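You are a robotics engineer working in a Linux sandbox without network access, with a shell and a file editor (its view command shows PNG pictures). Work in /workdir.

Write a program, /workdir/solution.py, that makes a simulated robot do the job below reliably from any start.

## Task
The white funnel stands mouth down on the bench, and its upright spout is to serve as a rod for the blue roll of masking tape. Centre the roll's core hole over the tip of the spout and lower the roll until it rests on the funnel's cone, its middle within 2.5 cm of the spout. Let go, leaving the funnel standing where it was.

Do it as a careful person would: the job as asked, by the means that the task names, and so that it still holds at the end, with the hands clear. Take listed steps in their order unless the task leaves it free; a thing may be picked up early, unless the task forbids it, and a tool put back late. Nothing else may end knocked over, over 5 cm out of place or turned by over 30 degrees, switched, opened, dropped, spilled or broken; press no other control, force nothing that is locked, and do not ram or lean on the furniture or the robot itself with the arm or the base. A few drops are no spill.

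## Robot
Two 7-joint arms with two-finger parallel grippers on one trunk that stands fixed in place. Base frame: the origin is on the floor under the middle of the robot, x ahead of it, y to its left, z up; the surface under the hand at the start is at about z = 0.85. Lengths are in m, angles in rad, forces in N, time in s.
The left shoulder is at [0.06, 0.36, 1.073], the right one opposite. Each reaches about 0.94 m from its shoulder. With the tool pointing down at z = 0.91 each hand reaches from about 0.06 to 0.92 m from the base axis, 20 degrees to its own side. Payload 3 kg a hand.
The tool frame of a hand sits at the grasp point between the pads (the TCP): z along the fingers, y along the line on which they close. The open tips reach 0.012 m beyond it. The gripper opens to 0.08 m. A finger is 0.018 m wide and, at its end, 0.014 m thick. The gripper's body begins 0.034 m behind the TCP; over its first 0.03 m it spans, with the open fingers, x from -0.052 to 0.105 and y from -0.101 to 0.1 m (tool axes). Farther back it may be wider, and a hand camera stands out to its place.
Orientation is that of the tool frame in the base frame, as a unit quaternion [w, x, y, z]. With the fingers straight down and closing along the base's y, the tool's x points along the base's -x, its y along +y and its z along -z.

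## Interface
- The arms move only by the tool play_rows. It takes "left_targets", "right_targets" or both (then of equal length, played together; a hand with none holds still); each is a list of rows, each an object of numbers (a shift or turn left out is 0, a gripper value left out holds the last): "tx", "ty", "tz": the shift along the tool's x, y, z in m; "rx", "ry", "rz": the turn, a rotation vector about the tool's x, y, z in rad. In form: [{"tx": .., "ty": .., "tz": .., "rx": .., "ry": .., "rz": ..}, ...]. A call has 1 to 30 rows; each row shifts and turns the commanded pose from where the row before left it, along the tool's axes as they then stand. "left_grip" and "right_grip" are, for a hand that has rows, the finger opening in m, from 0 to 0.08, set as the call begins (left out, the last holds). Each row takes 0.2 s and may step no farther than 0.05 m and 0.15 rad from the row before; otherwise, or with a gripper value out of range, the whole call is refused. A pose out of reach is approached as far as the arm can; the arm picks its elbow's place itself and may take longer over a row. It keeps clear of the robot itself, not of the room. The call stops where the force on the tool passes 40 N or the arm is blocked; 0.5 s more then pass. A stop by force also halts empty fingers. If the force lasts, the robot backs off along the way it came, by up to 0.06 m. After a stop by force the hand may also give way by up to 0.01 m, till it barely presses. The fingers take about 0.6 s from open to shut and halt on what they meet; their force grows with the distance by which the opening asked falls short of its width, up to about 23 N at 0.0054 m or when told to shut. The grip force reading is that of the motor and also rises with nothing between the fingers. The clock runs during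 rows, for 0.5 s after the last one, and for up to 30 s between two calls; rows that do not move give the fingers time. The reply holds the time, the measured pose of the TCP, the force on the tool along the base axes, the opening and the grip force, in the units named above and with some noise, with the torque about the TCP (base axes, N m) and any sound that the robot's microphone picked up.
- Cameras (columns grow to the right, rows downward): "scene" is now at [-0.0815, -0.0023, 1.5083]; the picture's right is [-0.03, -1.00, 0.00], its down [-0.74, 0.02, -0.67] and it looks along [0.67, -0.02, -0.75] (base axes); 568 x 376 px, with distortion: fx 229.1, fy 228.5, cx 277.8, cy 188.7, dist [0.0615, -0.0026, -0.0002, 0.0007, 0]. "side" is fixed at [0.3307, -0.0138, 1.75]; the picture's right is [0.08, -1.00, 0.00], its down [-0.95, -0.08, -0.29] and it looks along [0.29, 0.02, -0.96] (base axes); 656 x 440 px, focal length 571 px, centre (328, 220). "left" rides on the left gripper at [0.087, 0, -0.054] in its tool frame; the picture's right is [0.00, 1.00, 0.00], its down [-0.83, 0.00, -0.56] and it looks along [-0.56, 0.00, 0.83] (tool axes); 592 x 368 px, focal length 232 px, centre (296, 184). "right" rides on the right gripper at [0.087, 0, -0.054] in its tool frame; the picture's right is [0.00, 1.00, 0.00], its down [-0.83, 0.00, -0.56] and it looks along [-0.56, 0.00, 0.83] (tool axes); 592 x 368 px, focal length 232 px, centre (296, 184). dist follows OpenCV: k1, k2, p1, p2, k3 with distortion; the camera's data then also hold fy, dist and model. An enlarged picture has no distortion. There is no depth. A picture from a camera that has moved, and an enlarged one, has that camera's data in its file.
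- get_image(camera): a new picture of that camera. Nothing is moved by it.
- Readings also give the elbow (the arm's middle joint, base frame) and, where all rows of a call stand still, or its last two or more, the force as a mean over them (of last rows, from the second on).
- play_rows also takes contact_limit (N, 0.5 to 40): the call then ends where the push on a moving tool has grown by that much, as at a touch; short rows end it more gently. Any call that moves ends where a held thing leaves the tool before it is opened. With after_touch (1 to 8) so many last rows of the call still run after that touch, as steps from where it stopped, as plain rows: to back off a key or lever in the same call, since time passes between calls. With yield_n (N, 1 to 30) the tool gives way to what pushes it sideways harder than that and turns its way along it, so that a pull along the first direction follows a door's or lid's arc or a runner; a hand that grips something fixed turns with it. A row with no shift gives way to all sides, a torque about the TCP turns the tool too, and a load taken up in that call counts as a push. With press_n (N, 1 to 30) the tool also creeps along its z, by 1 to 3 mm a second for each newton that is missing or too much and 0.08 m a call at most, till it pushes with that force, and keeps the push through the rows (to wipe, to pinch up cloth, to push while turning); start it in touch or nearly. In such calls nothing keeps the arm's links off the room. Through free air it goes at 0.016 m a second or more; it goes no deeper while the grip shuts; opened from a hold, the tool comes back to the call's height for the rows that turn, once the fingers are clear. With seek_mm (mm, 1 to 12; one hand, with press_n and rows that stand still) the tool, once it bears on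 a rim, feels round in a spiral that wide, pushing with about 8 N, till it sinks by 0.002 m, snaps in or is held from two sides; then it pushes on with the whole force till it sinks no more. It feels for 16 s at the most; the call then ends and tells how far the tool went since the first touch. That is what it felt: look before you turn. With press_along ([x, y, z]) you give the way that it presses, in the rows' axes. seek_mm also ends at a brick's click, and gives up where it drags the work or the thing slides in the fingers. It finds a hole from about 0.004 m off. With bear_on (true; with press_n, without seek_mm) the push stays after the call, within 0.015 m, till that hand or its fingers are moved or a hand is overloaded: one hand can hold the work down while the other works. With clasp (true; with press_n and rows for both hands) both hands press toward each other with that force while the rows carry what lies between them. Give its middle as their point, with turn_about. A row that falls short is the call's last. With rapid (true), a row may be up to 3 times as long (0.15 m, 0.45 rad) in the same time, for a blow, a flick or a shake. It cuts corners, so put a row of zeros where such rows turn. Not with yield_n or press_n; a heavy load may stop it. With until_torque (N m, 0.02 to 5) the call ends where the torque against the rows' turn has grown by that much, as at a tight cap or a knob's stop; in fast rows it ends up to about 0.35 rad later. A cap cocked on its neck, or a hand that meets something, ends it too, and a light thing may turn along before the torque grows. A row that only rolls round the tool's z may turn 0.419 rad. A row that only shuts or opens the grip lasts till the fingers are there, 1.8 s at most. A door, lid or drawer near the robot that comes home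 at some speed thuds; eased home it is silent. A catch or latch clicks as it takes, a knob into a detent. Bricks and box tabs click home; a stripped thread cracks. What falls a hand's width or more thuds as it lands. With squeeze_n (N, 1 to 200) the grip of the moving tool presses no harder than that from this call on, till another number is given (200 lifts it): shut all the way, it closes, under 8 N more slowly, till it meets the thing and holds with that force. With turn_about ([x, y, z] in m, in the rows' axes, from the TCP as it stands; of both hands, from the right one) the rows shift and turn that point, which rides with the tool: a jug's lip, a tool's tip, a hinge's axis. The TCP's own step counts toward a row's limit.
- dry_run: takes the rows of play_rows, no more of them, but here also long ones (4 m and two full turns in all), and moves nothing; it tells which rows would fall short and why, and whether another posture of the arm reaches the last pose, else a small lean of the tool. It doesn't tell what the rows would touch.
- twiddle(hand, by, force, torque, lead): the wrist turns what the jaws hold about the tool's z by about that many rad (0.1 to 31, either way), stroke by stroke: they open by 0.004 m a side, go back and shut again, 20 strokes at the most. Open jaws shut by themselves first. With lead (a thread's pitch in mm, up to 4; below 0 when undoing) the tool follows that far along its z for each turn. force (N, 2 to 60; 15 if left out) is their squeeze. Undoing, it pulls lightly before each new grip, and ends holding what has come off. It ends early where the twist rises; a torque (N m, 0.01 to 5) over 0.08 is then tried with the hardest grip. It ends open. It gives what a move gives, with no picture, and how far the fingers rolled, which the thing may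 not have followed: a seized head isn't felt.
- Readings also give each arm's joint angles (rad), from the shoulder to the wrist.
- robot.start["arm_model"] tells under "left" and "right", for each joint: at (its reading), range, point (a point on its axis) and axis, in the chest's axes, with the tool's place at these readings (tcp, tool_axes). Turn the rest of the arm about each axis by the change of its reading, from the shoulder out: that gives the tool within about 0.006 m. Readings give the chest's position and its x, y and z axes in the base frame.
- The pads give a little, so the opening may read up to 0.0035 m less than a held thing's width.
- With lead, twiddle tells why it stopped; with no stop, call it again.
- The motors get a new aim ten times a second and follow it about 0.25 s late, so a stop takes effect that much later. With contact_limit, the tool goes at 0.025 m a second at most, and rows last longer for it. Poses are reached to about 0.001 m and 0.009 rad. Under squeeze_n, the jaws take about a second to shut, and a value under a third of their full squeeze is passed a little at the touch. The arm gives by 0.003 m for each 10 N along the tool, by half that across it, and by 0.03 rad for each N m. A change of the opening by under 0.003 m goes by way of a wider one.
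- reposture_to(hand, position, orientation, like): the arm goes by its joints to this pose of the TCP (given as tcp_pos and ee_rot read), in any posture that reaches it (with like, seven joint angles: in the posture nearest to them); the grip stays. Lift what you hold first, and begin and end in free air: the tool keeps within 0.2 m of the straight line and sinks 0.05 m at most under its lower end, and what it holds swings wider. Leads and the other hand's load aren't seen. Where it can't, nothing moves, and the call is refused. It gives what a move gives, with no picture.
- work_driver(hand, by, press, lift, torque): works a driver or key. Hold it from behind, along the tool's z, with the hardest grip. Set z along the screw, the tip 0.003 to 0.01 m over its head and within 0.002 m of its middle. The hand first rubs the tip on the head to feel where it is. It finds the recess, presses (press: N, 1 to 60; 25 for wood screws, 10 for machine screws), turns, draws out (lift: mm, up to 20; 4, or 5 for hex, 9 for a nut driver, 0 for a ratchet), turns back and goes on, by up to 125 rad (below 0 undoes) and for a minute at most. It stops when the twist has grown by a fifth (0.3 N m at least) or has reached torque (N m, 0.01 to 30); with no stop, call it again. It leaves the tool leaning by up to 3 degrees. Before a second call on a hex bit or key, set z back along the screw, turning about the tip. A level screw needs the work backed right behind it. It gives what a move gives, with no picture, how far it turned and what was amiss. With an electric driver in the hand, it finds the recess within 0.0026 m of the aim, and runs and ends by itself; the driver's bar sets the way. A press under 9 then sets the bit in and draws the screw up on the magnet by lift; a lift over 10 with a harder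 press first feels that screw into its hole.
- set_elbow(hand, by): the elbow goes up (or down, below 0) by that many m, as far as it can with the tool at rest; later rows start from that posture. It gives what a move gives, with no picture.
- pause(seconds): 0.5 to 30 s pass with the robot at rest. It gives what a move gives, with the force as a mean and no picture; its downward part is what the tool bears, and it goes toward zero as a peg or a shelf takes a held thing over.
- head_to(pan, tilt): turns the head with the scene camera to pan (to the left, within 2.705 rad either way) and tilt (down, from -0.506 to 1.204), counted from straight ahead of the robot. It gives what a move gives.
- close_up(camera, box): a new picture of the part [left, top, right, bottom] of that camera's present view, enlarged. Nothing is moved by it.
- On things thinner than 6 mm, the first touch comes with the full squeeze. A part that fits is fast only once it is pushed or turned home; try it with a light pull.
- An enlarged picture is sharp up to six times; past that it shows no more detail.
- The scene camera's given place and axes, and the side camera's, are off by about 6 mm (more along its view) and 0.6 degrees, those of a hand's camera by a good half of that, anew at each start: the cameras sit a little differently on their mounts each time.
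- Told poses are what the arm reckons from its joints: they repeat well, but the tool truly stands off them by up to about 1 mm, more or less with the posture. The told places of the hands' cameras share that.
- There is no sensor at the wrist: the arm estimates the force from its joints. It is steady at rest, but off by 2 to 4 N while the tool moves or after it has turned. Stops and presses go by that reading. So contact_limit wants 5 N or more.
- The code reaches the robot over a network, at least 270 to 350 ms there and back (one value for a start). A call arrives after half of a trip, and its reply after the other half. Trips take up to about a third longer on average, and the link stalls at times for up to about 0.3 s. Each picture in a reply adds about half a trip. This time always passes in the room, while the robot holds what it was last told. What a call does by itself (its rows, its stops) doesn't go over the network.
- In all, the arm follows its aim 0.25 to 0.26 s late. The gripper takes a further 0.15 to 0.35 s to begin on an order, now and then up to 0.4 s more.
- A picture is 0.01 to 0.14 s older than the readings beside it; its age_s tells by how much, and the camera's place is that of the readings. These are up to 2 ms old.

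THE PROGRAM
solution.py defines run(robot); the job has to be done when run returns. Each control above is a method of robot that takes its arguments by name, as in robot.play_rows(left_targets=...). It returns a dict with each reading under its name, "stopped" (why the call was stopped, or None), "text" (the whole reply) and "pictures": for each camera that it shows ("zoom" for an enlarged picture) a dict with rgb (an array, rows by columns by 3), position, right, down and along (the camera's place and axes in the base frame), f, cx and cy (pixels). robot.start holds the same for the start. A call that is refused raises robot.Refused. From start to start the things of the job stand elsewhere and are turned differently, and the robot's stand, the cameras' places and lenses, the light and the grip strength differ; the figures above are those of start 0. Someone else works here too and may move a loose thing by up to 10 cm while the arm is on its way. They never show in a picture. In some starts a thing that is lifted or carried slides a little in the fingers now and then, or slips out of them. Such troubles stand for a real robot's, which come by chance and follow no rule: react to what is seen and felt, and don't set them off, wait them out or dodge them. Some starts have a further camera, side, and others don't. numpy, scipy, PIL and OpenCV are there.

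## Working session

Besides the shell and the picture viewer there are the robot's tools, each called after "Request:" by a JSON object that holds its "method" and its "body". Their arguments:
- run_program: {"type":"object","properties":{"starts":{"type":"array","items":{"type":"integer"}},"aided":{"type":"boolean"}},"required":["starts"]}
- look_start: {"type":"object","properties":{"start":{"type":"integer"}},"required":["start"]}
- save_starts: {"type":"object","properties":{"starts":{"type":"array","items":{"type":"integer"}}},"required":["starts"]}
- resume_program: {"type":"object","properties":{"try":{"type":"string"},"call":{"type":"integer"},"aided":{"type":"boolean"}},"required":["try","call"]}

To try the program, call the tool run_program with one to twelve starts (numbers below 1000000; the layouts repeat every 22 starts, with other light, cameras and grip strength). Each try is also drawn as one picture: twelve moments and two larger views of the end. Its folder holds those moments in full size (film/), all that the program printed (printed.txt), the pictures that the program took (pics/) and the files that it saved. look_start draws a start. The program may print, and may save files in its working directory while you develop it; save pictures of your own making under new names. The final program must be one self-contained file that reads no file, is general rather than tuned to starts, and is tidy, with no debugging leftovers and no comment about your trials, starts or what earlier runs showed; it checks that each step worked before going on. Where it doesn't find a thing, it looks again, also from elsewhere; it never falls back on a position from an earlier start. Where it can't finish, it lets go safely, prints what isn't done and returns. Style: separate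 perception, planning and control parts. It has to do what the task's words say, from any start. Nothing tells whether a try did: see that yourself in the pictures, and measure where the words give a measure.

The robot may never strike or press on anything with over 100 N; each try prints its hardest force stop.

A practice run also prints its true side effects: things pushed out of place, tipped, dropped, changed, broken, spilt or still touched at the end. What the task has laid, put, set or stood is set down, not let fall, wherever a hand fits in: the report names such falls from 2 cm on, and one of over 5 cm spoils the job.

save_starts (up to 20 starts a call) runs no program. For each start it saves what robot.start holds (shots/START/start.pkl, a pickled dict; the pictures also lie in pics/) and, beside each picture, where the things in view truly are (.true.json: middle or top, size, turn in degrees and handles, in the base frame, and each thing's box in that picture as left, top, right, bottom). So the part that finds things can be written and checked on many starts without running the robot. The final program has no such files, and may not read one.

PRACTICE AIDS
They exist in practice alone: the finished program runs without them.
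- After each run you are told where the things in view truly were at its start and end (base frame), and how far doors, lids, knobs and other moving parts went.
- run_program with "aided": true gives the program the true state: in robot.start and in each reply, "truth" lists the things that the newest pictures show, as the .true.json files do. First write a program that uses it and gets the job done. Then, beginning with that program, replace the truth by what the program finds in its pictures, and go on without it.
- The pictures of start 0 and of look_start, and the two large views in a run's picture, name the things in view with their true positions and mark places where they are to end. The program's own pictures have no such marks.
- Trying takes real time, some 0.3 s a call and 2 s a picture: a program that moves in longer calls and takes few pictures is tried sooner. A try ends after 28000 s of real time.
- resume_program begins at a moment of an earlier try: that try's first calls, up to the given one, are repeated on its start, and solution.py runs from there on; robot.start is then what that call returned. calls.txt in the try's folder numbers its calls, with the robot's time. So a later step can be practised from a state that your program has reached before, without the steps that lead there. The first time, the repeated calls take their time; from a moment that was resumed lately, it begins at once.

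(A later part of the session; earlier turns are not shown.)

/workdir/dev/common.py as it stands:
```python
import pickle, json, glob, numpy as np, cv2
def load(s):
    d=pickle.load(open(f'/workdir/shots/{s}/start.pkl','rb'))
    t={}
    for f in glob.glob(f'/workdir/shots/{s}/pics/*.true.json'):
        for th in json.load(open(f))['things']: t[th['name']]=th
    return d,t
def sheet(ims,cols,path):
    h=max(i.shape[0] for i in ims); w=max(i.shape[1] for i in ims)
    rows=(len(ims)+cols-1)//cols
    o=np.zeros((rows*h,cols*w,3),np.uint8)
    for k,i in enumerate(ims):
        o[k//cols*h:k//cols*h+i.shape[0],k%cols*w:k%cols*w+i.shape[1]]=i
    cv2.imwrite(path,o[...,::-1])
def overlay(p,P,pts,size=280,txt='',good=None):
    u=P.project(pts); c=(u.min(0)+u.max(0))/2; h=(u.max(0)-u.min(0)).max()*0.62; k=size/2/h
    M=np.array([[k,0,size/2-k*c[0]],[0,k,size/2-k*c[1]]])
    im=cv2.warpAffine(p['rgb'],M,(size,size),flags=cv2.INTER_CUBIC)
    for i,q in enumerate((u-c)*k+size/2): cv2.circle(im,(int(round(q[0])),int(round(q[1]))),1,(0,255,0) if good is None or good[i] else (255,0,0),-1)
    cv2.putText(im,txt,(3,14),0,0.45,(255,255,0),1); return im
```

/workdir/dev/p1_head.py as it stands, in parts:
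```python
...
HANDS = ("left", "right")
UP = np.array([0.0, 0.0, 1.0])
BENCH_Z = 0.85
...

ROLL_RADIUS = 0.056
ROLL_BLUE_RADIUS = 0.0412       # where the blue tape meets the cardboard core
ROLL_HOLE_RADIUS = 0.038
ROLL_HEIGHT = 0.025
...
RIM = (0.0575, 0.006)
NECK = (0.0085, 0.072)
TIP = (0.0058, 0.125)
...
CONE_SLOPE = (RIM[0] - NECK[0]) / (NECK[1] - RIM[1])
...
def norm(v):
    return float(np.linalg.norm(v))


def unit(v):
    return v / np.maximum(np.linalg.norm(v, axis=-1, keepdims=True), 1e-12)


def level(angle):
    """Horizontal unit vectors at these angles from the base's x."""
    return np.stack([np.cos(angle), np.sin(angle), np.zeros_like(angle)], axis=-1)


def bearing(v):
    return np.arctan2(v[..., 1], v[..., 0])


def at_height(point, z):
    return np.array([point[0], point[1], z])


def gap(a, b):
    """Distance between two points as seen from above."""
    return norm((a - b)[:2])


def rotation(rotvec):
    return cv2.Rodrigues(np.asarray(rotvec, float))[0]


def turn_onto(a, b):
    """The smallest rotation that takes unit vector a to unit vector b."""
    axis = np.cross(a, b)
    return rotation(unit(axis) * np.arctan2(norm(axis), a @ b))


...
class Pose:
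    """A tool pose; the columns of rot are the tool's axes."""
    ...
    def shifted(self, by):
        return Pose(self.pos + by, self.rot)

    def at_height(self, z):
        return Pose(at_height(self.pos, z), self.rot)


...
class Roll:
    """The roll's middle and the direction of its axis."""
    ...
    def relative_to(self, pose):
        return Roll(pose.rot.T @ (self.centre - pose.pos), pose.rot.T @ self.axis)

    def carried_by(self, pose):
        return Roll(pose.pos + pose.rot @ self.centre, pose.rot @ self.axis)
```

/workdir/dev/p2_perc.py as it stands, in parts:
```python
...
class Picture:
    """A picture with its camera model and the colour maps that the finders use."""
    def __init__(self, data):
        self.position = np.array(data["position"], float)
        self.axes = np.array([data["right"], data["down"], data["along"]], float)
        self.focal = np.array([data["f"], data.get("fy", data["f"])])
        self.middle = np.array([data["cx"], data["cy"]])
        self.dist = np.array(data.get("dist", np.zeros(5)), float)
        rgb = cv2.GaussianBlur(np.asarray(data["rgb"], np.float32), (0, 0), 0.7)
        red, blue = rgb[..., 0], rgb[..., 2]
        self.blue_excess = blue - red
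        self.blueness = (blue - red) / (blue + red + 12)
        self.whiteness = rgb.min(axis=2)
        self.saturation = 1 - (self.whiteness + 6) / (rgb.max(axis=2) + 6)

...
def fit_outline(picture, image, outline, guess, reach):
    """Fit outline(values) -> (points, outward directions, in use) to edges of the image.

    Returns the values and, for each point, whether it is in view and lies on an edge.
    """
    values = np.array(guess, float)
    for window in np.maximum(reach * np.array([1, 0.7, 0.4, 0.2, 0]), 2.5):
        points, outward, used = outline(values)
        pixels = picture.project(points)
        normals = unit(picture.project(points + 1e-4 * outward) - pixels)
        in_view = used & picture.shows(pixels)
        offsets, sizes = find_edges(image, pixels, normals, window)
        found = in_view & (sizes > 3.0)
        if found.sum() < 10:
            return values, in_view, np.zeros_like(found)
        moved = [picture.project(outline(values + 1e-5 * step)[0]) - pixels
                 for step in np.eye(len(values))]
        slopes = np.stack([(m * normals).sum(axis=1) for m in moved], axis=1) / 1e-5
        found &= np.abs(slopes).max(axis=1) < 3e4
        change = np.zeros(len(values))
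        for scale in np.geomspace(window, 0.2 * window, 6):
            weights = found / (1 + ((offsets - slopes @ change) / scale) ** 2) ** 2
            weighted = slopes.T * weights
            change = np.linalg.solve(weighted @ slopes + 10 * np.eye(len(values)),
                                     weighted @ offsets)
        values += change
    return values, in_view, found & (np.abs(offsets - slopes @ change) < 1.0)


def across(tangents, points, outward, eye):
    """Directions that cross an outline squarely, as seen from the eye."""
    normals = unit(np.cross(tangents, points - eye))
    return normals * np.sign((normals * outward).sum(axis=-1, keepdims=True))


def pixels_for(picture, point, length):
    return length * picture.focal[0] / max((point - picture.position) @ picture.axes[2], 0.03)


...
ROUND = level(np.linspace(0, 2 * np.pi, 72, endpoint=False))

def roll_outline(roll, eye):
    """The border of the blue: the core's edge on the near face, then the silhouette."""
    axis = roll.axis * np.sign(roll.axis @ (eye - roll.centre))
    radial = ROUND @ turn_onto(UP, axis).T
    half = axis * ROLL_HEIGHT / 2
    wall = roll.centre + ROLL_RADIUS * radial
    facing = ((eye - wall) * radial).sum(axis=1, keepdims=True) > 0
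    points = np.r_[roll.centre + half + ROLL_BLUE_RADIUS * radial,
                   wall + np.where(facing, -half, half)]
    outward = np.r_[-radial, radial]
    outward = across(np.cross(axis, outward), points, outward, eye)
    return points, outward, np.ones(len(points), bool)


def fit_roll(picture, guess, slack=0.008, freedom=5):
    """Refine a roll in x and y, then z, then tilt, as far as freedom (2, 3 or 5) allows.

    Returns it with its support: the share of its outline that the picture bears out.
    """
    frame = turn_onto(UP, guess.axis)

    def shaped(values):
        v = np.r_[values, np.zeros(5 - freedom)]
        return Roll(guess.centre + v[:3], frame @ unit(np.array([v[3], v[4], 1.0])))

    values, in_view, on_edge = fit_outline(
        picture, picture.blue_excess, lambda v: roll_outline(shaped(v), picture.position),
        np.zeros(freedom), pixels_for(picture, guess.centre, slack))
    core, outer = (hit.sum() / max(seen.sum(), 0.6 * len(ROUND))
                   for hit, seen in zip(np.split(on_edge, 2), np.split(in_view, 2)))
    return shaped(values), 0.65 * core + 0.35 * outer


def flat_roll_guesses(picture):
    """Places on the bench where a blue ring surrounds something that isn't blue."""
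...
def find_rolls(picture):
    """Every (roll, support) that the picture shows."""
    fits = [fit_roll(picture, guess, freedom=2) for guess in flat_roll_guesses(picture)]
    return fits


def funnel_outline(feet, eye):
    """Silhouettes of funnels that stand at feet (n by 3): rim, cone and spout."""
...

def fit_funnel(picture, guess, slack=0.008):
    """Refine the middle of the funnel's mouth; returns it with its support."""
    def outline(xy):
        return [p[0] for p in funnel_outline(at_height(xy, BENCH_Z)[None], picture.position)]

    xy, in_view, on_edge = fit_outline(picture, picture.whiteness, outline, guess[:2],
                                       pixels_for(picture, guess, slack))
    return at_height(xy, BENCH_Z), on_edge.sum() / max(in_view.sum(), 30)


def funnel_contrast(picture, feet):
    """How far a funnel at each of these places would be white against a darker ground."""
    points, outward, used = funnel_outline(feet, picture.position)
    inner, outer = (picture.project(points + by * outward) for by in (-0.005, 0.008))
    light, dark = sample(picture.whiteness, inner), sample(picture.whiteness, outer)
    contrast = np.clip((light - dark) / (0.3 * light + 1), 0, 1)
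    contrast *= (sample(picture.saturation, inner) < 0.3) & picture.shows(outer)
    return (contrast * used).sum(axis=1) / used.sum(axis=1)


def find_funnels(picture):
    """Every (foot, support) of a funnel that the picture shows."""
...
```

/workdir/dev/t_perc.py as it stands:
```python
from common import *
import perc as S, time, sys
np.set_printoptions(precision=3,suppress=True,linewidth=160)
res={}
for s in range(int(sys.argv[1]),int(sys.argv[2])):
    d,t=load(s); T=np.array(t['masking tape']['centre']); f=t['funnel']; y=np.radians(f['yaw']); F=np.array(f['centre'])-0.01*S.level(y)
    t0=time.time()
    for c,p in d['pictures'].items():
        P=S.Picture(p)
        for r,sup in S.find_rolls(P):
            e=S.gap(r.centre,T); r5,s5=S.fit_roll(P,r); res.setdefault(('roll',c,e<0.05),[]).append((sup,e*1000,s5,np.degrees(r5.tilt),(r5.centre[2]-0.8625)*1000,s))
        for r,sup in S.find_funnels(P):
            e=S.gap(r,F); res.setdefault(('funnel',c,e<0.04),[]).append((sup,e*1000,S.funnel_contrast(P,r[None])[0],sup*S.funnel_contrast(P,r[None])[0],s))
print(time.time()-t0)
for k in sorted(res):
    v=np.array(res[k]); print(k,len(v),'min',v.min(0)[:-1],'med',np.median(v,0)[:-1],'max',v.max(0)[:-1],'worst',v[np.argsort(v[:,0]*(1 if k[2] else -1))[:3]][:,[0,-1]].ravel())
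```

View /workdir/dev/o.png

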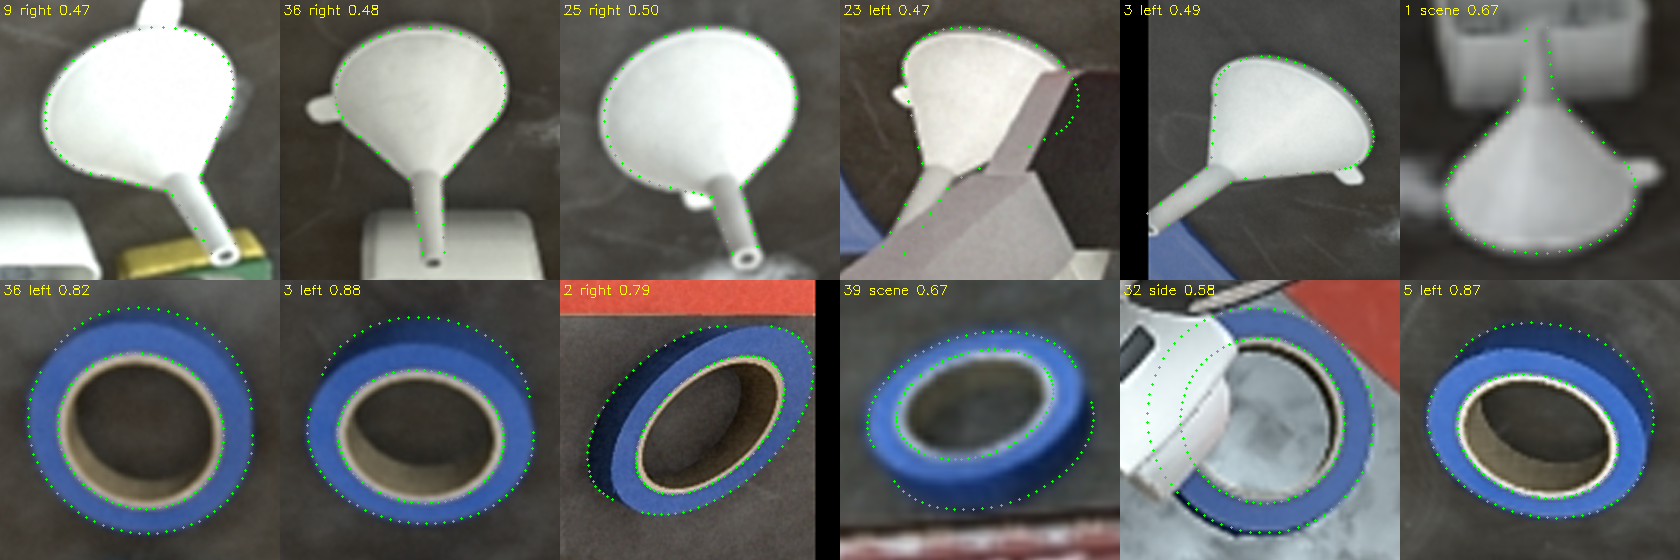

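```bash
cd /workdir/dev; python3 - <<'E'
s=open('p2_perc.py').read()
s=s.replace('np.array([data["cx"], data["cy"]])','np.array([data["cx"], data["cy"]]) - 0.5')
s=s.replace('''        self.saturation =''','''        self.log_whiteness = 60 * np.log(self.whiteness + 10)
        self.saturation =''')
s=s.replace('fit_outline(picture, picture.whiteness, outline, guess[:2]','fit_outline(picture, picture.log_whiteness, outline, guess[:2]')
a=s.index('def roll_outline'); b=s.index('def fit_roll')
s=s[:a]+'''def ring_outline(centre, axis, inner, outer, eye):
    """The inner, then the outer border of a flat ring."""
    radial = ROUND @ turn_onto(UP, axis).T
    points = centre + np.r_[inner * radial, outer * radial]
    outward = np.r_[-radial, radial]
    outward = across(np.cross(axis, outward), points, outward, eye)
    return points, outward, np.ones(len(points), bool)


def roll_outline(roll, eye):
    """The borders of the blue on the roll's upper face."""
    face = roll.centre + roll.axis * ROLL_HEIGHT / 2
    return ring_outline(face, roll.axis, ROLL_BLUE_RADIUS, ROLL_RADIUS, eye)


'''+s[b:]
s=s.replace('''    fits = [fit_roll(picture, guess, freedom=2) for guess in flat_roll_guesses(picture)]
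    return fits
''','''    return [fit_roll(picture, guess, freedom=3) for guess in flat_roll_guesses(picture)]
''')
s=s.replace("found & (np.abs(offsets - slopes @ change) < 1.0)","found & (np.abs(offsets - slopes @ change) < np.clip(0.25 * reach, 1, 2))")
s=s.replace("np.array([1, 0.7, 0.4, 0.2, 0])","np.array([1, 0.8, 0.6, 0.45, 0.35])")
open('p2_perc.py','w').write(s)
E
sed -i 's/ROLL_BLUE_RADIUS = 0.0412/ROLL_BLUE_RADIUS = 0.0411/' p1_head.py
cat p1_head.py p2_perc.py > perc.py; python3 t_perc.py 0 40
cat > p2b_perc.py <<'E'
ROLL_SEEN = 0.5                 # least support for which a fit counts
FUNNEL_SEEN = 0.45


def locate_roll(pictures):
    """The roll as the nearest picture that shows it well has it, or None."""
    fits = [(support / norm(roll.centre - picture.position) ** 0.25, roll)
            for picture in pictures for roll, support in find_rolls(picture)
            if support > ROLL_SEEN]
    return max(fits, key=lambda fit: fit[0])[1] if fits else None


def locate_funnel(pictures):
    """The funnel's foot on which the pictures agree best, or None."""
    fits = [(foot, support * funnel_contrast(picture, foot[None])[0], norm(foot - picture.position))
            for picture in pictures for foot, support in find_funnels(picture)]
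    fits = [fit for fit in fits if fit[1] > FUNNEL_SEEN]
    if not fits:
        return None
    feet, supports, ranges = (np.array(column) for column in zip(*fits))
    together = np.linalg.norm(feet[:, None] - feet, axis=2) < 0.05
    group = together[(together @ supports ** 2).argmax()]
    return np.average(feet[group], axis=0, weights=(supports / ranges ** 2)[group] ** 2)


class HandCamera:
    """A hand camera's mount, with its error learnt from views of the roll on the bench."""

    SHIFT, TURN = 0.004, 0.006  # the errors to be expected

    def __init__(self, tool, picture):
        self.place = tool.rot.T @ (picture.position - tool.pos)
        self.axes = picture.axes @ tool.rot
        self.error = np.zeros(6)
        self.sightings = []

    def tool_pose(self, picture):
        rot = Rotation.from_matrix(picture.axes.T @ self.axes).as_matrix()
        return Pose(picture.position - rot @ self.place, rot)

    def correct(self, picture, tool):
        picture.position = picture.position + tool.rot @ self.error[:3]
        picture.axes = picture.axes @ rotation(tool.rot @ self.error[3:]).T

    def learn(self, tool, centre):
        """Take in a sighting of the flat-lying roll; returns its middle, corrected."""
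        sight = tool.rot.T @ (centre - tool.pos) - self.place
        effect = tool.rot @ np.c_[np.eye(3), np.cross(np.eye(3), sight).T]
        along = unit(tool.rot @ sight)
        weight = (np.eye(3) - 0.85 * np.outer(along, along)) / (0.0004 + 0.001 * norm(sight))
        self.sightings = [s for s in self.sightings if gap(s[0] + s[1] @ self.error, centre)
                          < (0.025 if len(self.sightings) < 2 else 0.005)]
        self.sightings.append((centre - effect @ self.error, effect, weight))
        if len(self.sightings) < 2:
            return at_height(centre, BENCH_Z + ROLL_HEIGHT / 2)
        prior = np.diag(np.repeat([1 / self.SHIFT, 1 / self.TURN], 3))
        rows, values = [np.c_[prior, np.zeros((6, 2))]], [prior @ self.error]
        for seen, effect, weight in self.sightings:
            rows.append(weight @ np.c_[effect, -np.eye(3, 2)])
            values.append(weight @ (UP * (BENCH_Z + ROLL_HEIGHT / 2) - seen))
        solution = np.linalg.lstsq(np.vstack(rows), np.concatenate(values), rcond=None)[0]
        self.error = solution[:6]
        return at_height(solution[6:], BENCH_Z + ROLL_HEIGHT / 2)


E
cat > p3_plan.py <<'E'
# ---------------------------------------------------------------- planning

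LEAN = np.radians(50)           # of the fingers from the vertical, camera uppermost
TRAVEL_Z = BENCH_Z + TIP[1] + 0.065
PINCH_RADIUS = 0.0465           # from the roll's axis to the TCP
PINCH_HEIGHT = 0.0115           # of the TCP over the roll's middle
FINGER_ROOM = 0.005             # sideways shift that keeps the inner finger off the cone
SEAT_Z = BENCH_Z + RIM[1] + (RIM[0] - ROLL_HOLE_RADIUS) / CONE_SLOPE + ROLL_HEIGHT / 2
OUTWARD_TURNS = np.radians(np.arange(15, 121, 15))
ROLL_VIEW_BACK = 0.11
FUNNEL_VIEW_BACK = 0.19


def tool_rot(heading, lean=LEAN):
    """Fingers leaning toward the heading and closing along a level line."""
    ahead = level(heading)
    z = np.sin(lean) * ahead - np.cos(lean) * UP
    x = np.cos(lean) * ahead + np.sin(lean) * UP
    return np.c_[x, np.cross(z, x), z]


def pinch_pose(roll, heading, side):
    """The pose that pinches the wall, with the roll's middle on this side of the tool's y."""
    rot = turn_onto(UP, roll.axis) @ tool_rot(heading)
    return Pose(roll.centre - side * PINCH_RADIUS * rot[:, 1] + PINCH_HEIGHT * roll.axis, rot)


def carry_pose(held, centre, heading):
    """The pose that has the held roll level with its middle at centre."""
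    rot = tool_rot(heading)
    rot = turn_onto(rot @ held.axis, UP) @ rot
    return Pose(centre - rot @ held.centre, rot)


def view_pose(point, heading, back, lean=LEAN):
    """A pose at travelling height from which the hand camera sees the point."""
    return Pose(at_height(point - back * level(heading), TRAVEL_Z), tool_rot(heading, lean))


def funnel_points(foot):
    profile = np.r_[np.linspace(RIM, NECK, 5), np.linspace(NECK, TIP, 4)]
    return np.concatenate([foot + r * ROUND[::6] + z * UP for r, z in profile])


class Arm:
    """One arm's kinematics, to judge how comfortable and clear a pose is."""

    # Balls that cover the gripper, its camera and the wrist: tool x, y, z and radius.
    HAND = np.array([[0, y, -0.065, 0.038] for y in (-0.075, -0.04, 0, 0.04, 0.075)]
                    + [[0.087, 0, -0.06, 0.035], [0, 0, -0.14, 0.055], [0, 0, -0.21, 0.06]])

    def __init__(self, start, hand):
        model = start["arm_model"][hand]
        chest, axes = np.array(start["chest position"]), np.array(start["chest axes"])
        self.outward = 1 if hand == "left" else -1
        self.zero = np.array(model["at"])
        self.low, self.high = np.array(model["range"]).T
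        self.points = chest + np.array(model["point"]) @ axes
        self.axes = unit(np.array(model["axis"]) @ axes)
        self.tool = Pose(chest + np.array(model["tcp"]) @ axes,
                         (np.array(model["tool_axes"]) @ axes).T)
        self.shoulder = self.points[0]

    def heading(self, point, turn):
        """The way from the shoulder to the point, turned toward the arm's own side."""
        return bearing(point - self.shoulder) + self.outward * turn

    def forward(self, joints):
        rot, shift, points, axes = np.eye(3), np.zeros(3), [], []
        for point, axis, angle in zip(self.points, self.axes, joints - self.zero):
            points.append(rot @ point + shift)
            axes.append(rot @ axis)
            rot = rot @ rotation(axis * angle)
            shift = points[-1] - rot @ point
        tool = Pose(rot @ self.tool.pos + shift, rot @ self.tool.rot)
        return tool, np.array(points), np.array(axes)

    def solve(self, pose):
        """Elbow-up joint angles that reach the pose, or None."""
        swing = -self.outward * bearing(pose.pos - self.shoulder)
        joints = np.array([swing + 0.2, 0.6, 0.0, 1.8, -1.2, 1.0, -1.0])
        for _ in range(25):
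            tool, points, axes = self.forward(joints)
            turn = cv2.Rodrigues(pose.rot @ tool.rot.T)[0].ravel()
            miss = np.r_[pose.pos - tool.pos, 0.3 * turn]
            if norm(miss) < 0.001:
                return joints
            slopes = np.c_[np.cross(axes, tool.pos - points), 0.3 * axes].T
            slopes[:, 2] = 0
            step = slopes.T @ np.linalg.solve(slopes @ slopes.T + 2e-4 * np.eye(6), miss)
            joints = np.clip(joints + step / max(1, np.abs(step).max() / 0.4), self.low, self.high)
        return None

    def cost(self, pose, obstacles=None):
        """Low for an easy, clear posture; infinite for one out of reach or in collision."""
        joints = self.solve(pose)
        if joints is None:
            return np.inf
        _, points, axes = self.forward(joints)
        forearm = np.r_[np.linspace(points[3], points[5], 5),
                        points[5] + np.outer([-0.08, 0.08], axes[5])]
        centres = np.r_[pose.pos + self.HAND[:, :3] @ pose.rot.T, forearm]
        radii = np.r_[self.HAND[:, 3], np.full(len(forearm), 0.06)]
        over_bench = (centres[:, 2] - radii).min() - BENCH_Z
        room = 1.0 if obstacles is None else (
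            np.linalg.norm(centres[:, None] - obstacles, axis=2).min(axis=1) - radii).min()
        to_limit = np.minimum(joints - self.low, self.high - joints).min()
        if over_bench < 0.005 or room < 0.005 or to_limit < 0.1 or joints[3] < 0.7:
            return np.inf
        wants = ((over_bench, 0.025), (room, 0.06), (to_limit, 0.5),
                 (joints[3] - 0.7, 0.5), (joints[5], 0.6))
        return sum(3 * max(0, 1 - has / wanted) ** 2 for has, wanted in wants)


def best_heading(arm, roll, side, view_back, obstacles=None):
    """(cost, heading) of the best way to pinch a roll that lies, or is to lie, like this."""
    options = []
    for turn in OUTWARD_TURNS:
        heading = arm.heading(roll.centre, turn)
        pose = pinch_pose(roll, heading, side)
        cost = 0.4 * (turn - 1.1) ** 2 + arm.cost(pose, obstacles)
        if np.isfinite(cost):
            cost += 0.5 * arm.cost(view_pose(pose.pos, heading, view_back))
            cost += 3 * max(0, pose.pos[0] - roll.centre[0])
        options.append((cost, heading))
    return min(options)


@dataclass
class Plan:
    hand: str
    side: int
    heading: float


def plan_pick(arms, roll, funnel):
    """The hand and pinch that serve best both at the roll and at the funnel, or None."""
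    seated = Roll(at_height(funnel, SEAT_Z), UP)
    options = []
    for hand, arm in arms.items():
        for side in (1, -1):
            pick, heading = best_heading(arm, roll, side, ROLL_VIEW_BACK, funnel_points(funnel))
            seat, _ = best_heading(arm, seated, side, FUNNEL_VIEW_BACK)
            options.append((pick + seat, Plan(hand, side, heading)))
    cost, plan = min(options, key=lambda option: option[0])
    return plan if np.isfinite(cost) else None


def park_pose(arm):
    """High up and out of the other arm's way, with the camera on the bench."""
    return Pose(arm.shoulder + [0.34, 0.06 * arm.outward, 0.30], tool_rot(np.pi, 0.0))


E
cat > p4_ctl.py <<'E'
# ----------------------------------------------------------------- control

class Setback(Exception):
    """A step did not work as it should."""


def rows_between(start, goal, step, turn_step=0.13):
    """Rows along the straight way between two poses, easing in and out."""
    turn = Rotation.from_matrix(start.rot.T @ goal.rot).as_rotvec()
    shift = goal.pos - start.pos
    count = int(np.ceil(max(norm(shift) / step, norm(turn) / turn_step, 1e-6)))
    shares = np.r_[0.3, 0.7, np.ones(count - 2), 0.7, 0.3] if count > 1 else np.ones(1)
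    rows, rot = [], start.rot
    for share in shares / shares.sum():
        values = np.r_[rot.T @ shift, turn] * share
        rows.append(dict(zip(("tx", "ty", "tz", "rx", "ry", "rz"), values.tolist())))
        rot = rot @ rotation(turn * share)
    return rows


class Hand:
    """Moves one hand, takes its pictures and keeps its latest readings."""

    def __init__(self, robot, name):
        self.robot, self.name = robot, name
        self.read(robot.start)
        self.camera = HandCamera(self.pose, Picture(robot.start["pictures"][name]))

    def read(self, reply):
        w, x, y, z = reply[f"{self.name}_ee_rot"]
        self.pose = Pose(np.array(reply[f"{self.name}_tcp_pos"], float),
                         Rotation.from_quat([x, y, z, w]).as_matrix())
        self.opening = reply[f"{self.name}_opening"]

    def play(self, rows, grip=None, **options):
        """Play the rows; returns why they were stopped, or None."""
        if grip is not None:
            options[f"{self.name}_grip"] = float(np.clip(grip, 0, 0.08))
        for first in range(0, len(rows), 30):
            options[f"{self.name}_targets"] = rows[first:first + 30]
            reply = self.robot.play_rows(**options)
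            self.read(reply)
            if reply["stopped"]:
                return reply["stopped"]
        return None

    def move(self, *goals, step=0.04, **options):
        """Go through the poses in free air, and make sure of having arrived."""
        rows = [row for start, goal in zip((self.pose, *goals), goals)
                for row in rows_between(start, goal, step)]
        stopped = self.play(rows, **options)
        if stopped or norm(self.pose.pos - goals[-1].pos) > 0.01:
            raise Setback(stopped or f"the {self.name} hand fell short of its goal")

    def feel_toward(self, goal, step, force):
        """Go slowly toward the pose; returns whether something stopped the hand."""
        return bool(self.play(rows_between(self.pose, goal, step), contact_limit=force))

    def set_grip(self, opening):
        self.play([{"tz": 0.0}] * 4, grip=opening)

    def picture(self):
        picture = Picture(self.robot.get_image(camera=self.name)["pictures"][self.name])
        self.pose = self.camera.tool_pose(picture)
        self.camera.correct(picture, self.pose)
        return picture


E
cat > p5_job.py <<'E'
def run(robot):
    hands={n:Hand(robot,n) for n in HANDS}; arms={n:Arm(robot.start,n) for n in HANDS}
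    pics=[Picture(p) for p in robot.start['pictures'].values()]
    roll=locate_roll(pics); funnel=locate_funnel(pics); roll.centre[2]=0.8625
    plan=plan_pick(arms,roll,funnel); print(roll,funnel,plan)
    hand,arm=hands[plan.hand],arms[plan.hand]
    for n in HANDS:
        if n!=plan.hand: hands[n].move(park_pose(arms[n]),step=0.048)
    def see(roll):
        pic=hand.picture(); r,s=fit_roll(pic,roll,0.012,3)
        if s<ROLL_SEEN: print('REFIND',s); r=locate_roll([pic])
        c=hand.camera.learn(hand.pose,r.centre); print('  roll',r.centre,round(s,2),'->',c,hand.camera.error); return Roll(c,UP)
    hand.move(view_pose(roll.centre,arm.outward*2.6,0.0,0.0).shifted(0.03*UP-0.08*level(arm.heading(roll.centre,0))),grip=0.045)
    roll=see(roll)
    hand.move(view_pose(pinch_pose(roll,plan.heading,plan.side).pos,plan.heading,ROLL_VIEW_BACK))
    roll=see(roll)
    for k in range(3):
        g=pinch_pose(roll,plan.heading,plan.side)
        hand.move(g.at_height(TRAVEL_Z),g.shifted(0.035*UP)); r0=roll
        roll=see(roll)
        if gap(r0.centre,roll.centre)<0.01: break
    g=pinch_pose(roll,plan.heading,plan.side)
    hand.feel_toward(g,0.005,8)
    hand.set_grip(0)
    held=roll.relative_to(g)
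    def inhand(held):
        pic=hand.picture(); r,s=fit_roll(pic,held.carried_by(hand.pose)); h=r.relative_to(hand.pose); print('  held',r.centre,round(np.degrees(r.tilt),1),round(s,2),h); return pic,h
    hand.move(g.at_height(TRAVEL_Z),step=0.025)
    pic,held=inhand(held)
    for k in range(2):
        _,hd=best_heading(arm,Roll(at_height(funnel,SEAT_Z),UP),plan.side,FUNNEL_VIEW_BACK)
        hand.move(carry_pose(held,at_height(funnel,TRAVEL_Z)-FUNNEL_VIEW_BACK*level(hd),hd),step=0.03)
        pic,held=inhand(held); f0=funnel
        funnel=locate_funnel([pic]); print('  funnel',funnel,find_funnels(pic))
        if funnel is None: funnel=locate_funnel([hands[n].picture() for n in HANDS])
        if gap(f0,funnel)<0.02: break
    hand.move(carry_pose(held,at_height(funnel,TRAVEL_Z),hd),carry_pose(held,at_height(funnel,1.005),hd),step=0.03)
    pic,held=inhand(held)
    hand.move(carry_pose(held,at_height(funnel,0.95),hd),step=0.01)
    pic,held=inhand(held)
    sh=-plan.side*FINGER_ROOM*tool_rot(hd)[:,1]
    hand.move(carry_pose(held,at_height(funnel,0.92)+sh,hd),step=0.01)
    hand.feel_toward(carry_pose(held,at_height(funnel,SEAT_Z-0.004)+sh,hd),0.002,5)
    pic,held=inhand(held)
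    hand.set_grip(hand.opening+0.005)
    hand.picture()
    hand.move(hand.pose.shifted(0.008*UP+0.4*sh),step=0.004)
    hand.move(hand.pose.shifted(0.03*UP),step=0.01,grip=hand.opening+0.006)
    hand.move(hand.pose.at_height(TRAVEL_Z),view_pose(hand.pose.pos,hd,0.13))
    pic=hand.picture(); print(fit_roll(pic,Roll(at_height(funnel,SEAT_Z),UP)))
E
cat > p9_debug.py <<'E'


_run = run
class _Spy:
    def __init__(s, r): s._r = r; s.start = r.start; s.Refused = r.Refused; s.log = []; s.n = 0; s.pose = r.start
    def __getattr__(s, name):
        def call(**kw):
            out = getattr(s._r, name)(**kw); s.n += 1
            if name == 'play_rows':
                h = 'left' if 'left_targets' in kw else 'right'; s.pose = out
                print(f"#{s.n} {h} t={out['time']} rows={len(kw[h+'_targets'])}", out[h+'_tcp_pos'], 'F', out[h+'_force'], 'o', out[h+'_opening'], out[h+'_finger_force'], 'q', np.round(out[h+'_joint angles'], 1), out['stopped'] or '', [l for l in out['text'].split('\n') if 'sound' in l or 'hear' in l] or '')
            else:
                tr = ''
                for t in out.get('truth', []):
                    if t['name'] == 'masking tape': tr += f" TAPE {t['centre']} tilt {t.get('tilt')}"
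                    if t['name'] == 'funnel': tr += f" FUNNEL {np.array(t['centre']) - 0.01 * level(np.radians(t['yaw']))} tilt {t.get('tilt')}"
                print(f'#{s.n}', name, kw if name != 'dry_run' else out['text'], tr)
                if 'pictures' in out and 'truth' in out: s.log.append((s.n, out, {k: v for k, v in s.pose.items() if k != 'pictures'}))
            return out
        return call
def run(robot):
    import pickle
    np.set_printoptions(precision=4, suppress=True, linewidth=200)
    spy = _Spy(robot)
    try: _run(spy)
    finally:
        if spy.log: pickle.dump(spy.log, open('log.pkl', 'wb'))
E
cat > build.sh <<'E'
cd /workdir/dev
cat p1_head.py p2_perc.py p2b_perc.py p3_plan.py p4_ctl.py p5_job.py > sol.py
if [ "$1" = final ]; then cp sol.py ../solution.py; else cat sol.py p9_debug.py > ../solution.py; fi
python3 -c "import sol"
E
sh build.sh; python3 -c "
from common import *
import sol as S,time
for s in range(22):
    d,t=load(s); arms={n:S.Arm(d,n) for n in S.HANDS}; T=np.array(t['masking tape']['centre']); F=S.at_height(t['funnel']['centre'],.85); t0=time.time()
    p=S.plan_pick(arms,S.Roll(T,S.UP),F); a=arms[p.hand]
    c1,h1=S.best_heading(a,S.Roll(T,S.UP),p.side,0.11,S.funnel_points(F)); c2,h2=S.best_heading(a,S.Roll(S.at_height(F,S.SEAT_Z),S.UP),p.side,0.19)
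    print(s,p.hand,p.side,'%.2f %.0f %.0f | %.2f %.0f %.0f'%(c1,np.degrees(h1),np.degrees(h1-a.heading(T,0)),c2,np.degrees(h2),np.degrees(h2-a.heading(F,0))),round(time.time()-t0,1))
"
```

```text
1.7351863384246826
('funnel', 'left', False) 128 min [  0.    176.463   0.435   0.   ] med [  0.233 598.031   0.546   0.124] max [   0.472 1031.877    0.758    0.265] worst [ 0.472 34.     0.367 11.     0.367 28.   ]
('funnel', 'left', True) 27 min [0.421 0.248 0.517 0.264] med [0.733 5.103 0.953 0.684] max [ 0.817 11.571  0.993  0.789] worst [ 0.421 14.     0.475  3.     0.55   1.   ]
('funnel', 'right', False) 116 min [  0.105 152.487   0.384   0.045] med [  0.233 444.42    0.556   0.123] max [  0.433 864.804   0.735   0.241] worst [ 0.433 20.     0.383 24.     0.383 32.   ]
('funnel', 'right', True) 40 min [0.367 0.513 0.551 0.239] med [0.707 4.359 0.942 0.644] max [ 0.9   12.537  1.     0.838] worst [ 0.367  1.     0.4   25.     0.433 17.   ]
('funnel', 'scene', False) 119 min [  0.15  177.04    0.428   0.064] med [  0.333 586.674   0.568   0.186] max [  0.533 965.828   0.72    0.352] worst [ 0.533 28.     0.517  5.     0.5   29.   ]
('funnel', 'scene', True) 41 min [0.517 3.178 0.819 0.492] med [ 0.767 11.948  0.968  0.731] max [ 0.933 28.158  1.     0.918] worst [ 0.517 20.     0.6   23.     0.6   31.   ]
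('funnel', 'side', False) 84 min [  0.    119.737   0.337   0.   ] med [  0.233 404.517   0.538   0.123] max [  0.444 879.397   0.722   0.321] worst [ 0.444 14.     0.444 28.     0.417  2.   ]
('funnel', 'side', True) 33 min [0.25  1.104 0.516 0.18 ] med [0.833 5.164 0.944 0.772] max [ 0.944 13.396  0.966  0.912] worst [ 0.25  33.     0.556 11.     0.639 31.   ]
('roll', 'left', True) 40 min [ 0.722  1.514  0.792  0.082 -3.613] med [0.846 3.635 0.846 0.485 3.57 ] max [ 0.91  10.495  0.929  1.081  8.88 ] worst [ 0.722 33.     0.763 20.     0.779  6.   ]
('roll', 'right', True) 29 min [ 0.595  0.346  0.742  0.092 -5.844] med [0.762 6.542 0.809 0.471 3.122] max [ 0.845 11.474  0.892  1.    11.822] worst [ 0.595 18.     0.629 36.     0.664 25.   ]
('roll', 'scene', False) 2 min [   0.188  553.238    0.233    3.698 -284.276] med [   0.264  821.43     0.259    6.391 -125.87 ] max [   0.341 1089.623    0.285    9.084   32.537] worst [ 0.341 14.     0.188  3.   ]
('roll', 'scene', True) 40 min [  0.542   1.483   0.565   0.47  -12.498] med [ 0.715 12.191  0.716  1.902  3.574] max [ 0.859 31.336  0.887  5.499 23.58 ] worst [ 0.542 15.     0.627 39.     0.633  0.   ]
('roll', 'side', True) 39 min [ 0.514  1.024  0.496  0.165 -4.425] med [0.799 6.373 0.797 0.848 5.145] max [ 0.901 11.832  0.902  7.254 16.998] worst [ 0.514 32.     0.643  6.     0.672 13.   ]
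0 left 1 0.00 34 60 | 0.00 24 60 0.2
1 right -1 0.00 -19 -60 | 0.00 -46 -60 0.3
2 right -1 0.00 -11 -60 | 0.00 -34 -60 0.2
3 left 1 0.00 42 60 | 0.00 19 60 0.2
4 left 1 0.00 38 60 | 0.00 22 60 0.2
5 right -1 0.02 -39 -75 | 0.00 -35 -60 0.2
6 right -1 0.00 -15 -60 | 0.00 -67 -60 0.3
7 left 1 0.00 37 60 | 0.00 20 60 0.2
8 left 1 0.00 24 60 | 0.00 12 60 0.2
9 right -1 0.00 -20 -60 | 0.00 -40 -60 0.3
10 right -1 0.00 -9 -60 | 0.00 -65 -60 0.2
11 right -1 0.00 -7 -60 | 0.03 -83 -75 0.2
12 left 1 0.00 32 60 | 0.00 7 60 0.2
13 right -1 0.00 -25 -60 | 0.00 -65 -60 0.2
14 right -1 0.00 -21 -60 | 0.00 -53 -60 0.3
15 right -1 0.02 -32 -60 | 0.00 -45 -60 0.2
16 right -1 0.00 -30 -60 | 0.00 -62 -60 0.2
17 right -1 0.00 -6 -60 | 0.01 -43 -60 0.2
18 left 1 0.00 41 60 | 0.00 28 60 0.3
19 left 1 0.00 27 60 | 0.00 19 60 0.2
20 left 1 0.00 36 60 | 0.00 18 60 0.2
21 left 1 0.00 68 60 | 0.00 29 60 0.3
```

```bash
cd /workdir/dev; python3 - <<'E'
s=open('p2_perc.py').read()
a=s.index('def fit_funnel'); b=s.index('def funnel_contrast')
s=s[:a]+'''def fit_funnel(picture, guess, slack=0.008):
    """Refine the middle of the funnel's mouth; returns it with its support."""
    def outline(values):
        x, y, bloom = values
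        feet = np.array([[x, y, BENCH_Z]])
        points, outward, used = (p[0] for p in funnel_outline(feet, picture.position))
        return points + bloom * outward, outward, used

    values, in_view, on_edge = fit_outline(picture, picture.log_whiteness, outline,
                                           [*guess[:2], 0.0], pixels_for(picture, guess, slack))
    right_size = abs(values[2]) < 0.005
    return at_height(values, BENCH_Z), right_size * on_edge.sum() / max(in_view.sum(), 30)


'''+s[b:]
open('p2_perc.py','w').write(s)
s=open('p3_plan.py').read()
s=s.replace('''        wants = ((over_bench, 0.025), (room, 0.06), (to_limit, 0.5),
                 (joints[3] - 0.7, 0.5), (joints[5], 0.6))
        return sum(3 * max(0, 1 - has / wanted) ** 2 for has, wanted in wants)
''','''        wishes = ((3, over_bench, 0.025), (3, room, 0.06), (1, room, 0.2), (3, to_limit, 0.5),
                  (2, elbow_bend - 0.7, 1.0), (3, wrist_bend, 0.6))
        return sum(weight * max(0, 1 - has / wanted) ** 2 for weight, has, wanted in wishes)
''').replace('''        if over_bench < 0.005 or room < 0.005 or to_limit < 0.1 or joints[3] < 0.7:''','''        elbow_bend, wrist_bend = joints[3], joints[5]
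        if over_bench < 0.005 or room < 0.005 or to_limit < 0.1 or elbow_bend < 0.7:''')
open('p3_plan.py','w').write(s)
E
sed -i 's/ROLL_BLUE_RADIUS = 0.0411/ROLL_BLUE_RADIUS = 0.0413/; s/ROLL_RADIUS = 0.056$/ROLL_RADIUS = 0.0563/' p1_head.py
cat p1_head.py p2_perc.py > perc.py; python3 t_perc.py 0 40 | grep funnel; sh build.sh
```

```text
('funnel', 'left', False) 128 min [  0.    188.911   0.236   0.   ] med [  0.233 600.768   0.533   0.122] max [   0.471 1029.235    0.757    0.316] worst [ 0.471 34.     0.417 39.     0.383 17.   ]
('funnel', 'left', True) 27 min [0.45  0.309 0.527 0.301] med [0.783 5.167 0.953 0.744] max [ 0.9   14.476  0.991  0.856] worst [ 0.45  23.     0.571 16.     0.605 14.   ]
('funnel', 'right', False) 116 min [  0.    158.713   0.347   0.   ] med [  0.233 448.258   0.555   0.13 ] max [  0.45  867.375   0.702   0.259] worst [ 0.45  20.     0.417 32.     0.367 10.   ]
('funnel', 'right', True) 40 min [0.533 0.183 0.547 0.292] med [0.767 4.281 0.943 0.722] max [ 0.85  10.52   0.999  0.816] worst [ 0.533 17.     0.6   23.     0.65  20.   ]
('funnel', 'scene', False) 119 min [  0.    184.645   0.178   0.   ] med [  0.333 585.662   0.555   0.187] max [  0.533 954.852   0.706   0.364] worst [ 0.533  5.     0.517 28.     0.483 28.   ]
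('funnel', 'scene', True) 41 min [0.617 3.093 0.81  0.5  ] med [ 0.817 11.748  0.968  0.791] max [ 0.933 30.24   1.     0.918] worst [ 0.617 23.     0.683  1.     0.733 39.   ]
('funnel', 'side', False) 84 min [  0.    116.571   0.34    0.   ] med [  0.25  404.64    0.52    0.132] max [  0.5   880.333   0.665   0.296] worst [ 0.5   39.     0.472 13.     0.444 14.   ]
('funnel', 'side', True) 33 min [0.25  1.197 0.514 0.183] med [0.861 5.15  0.944 0.787] max [ 0.917 12.159  0.966  0.866] worst [ 0.25  33.     0.611 11.     0.667 31.   ]
```

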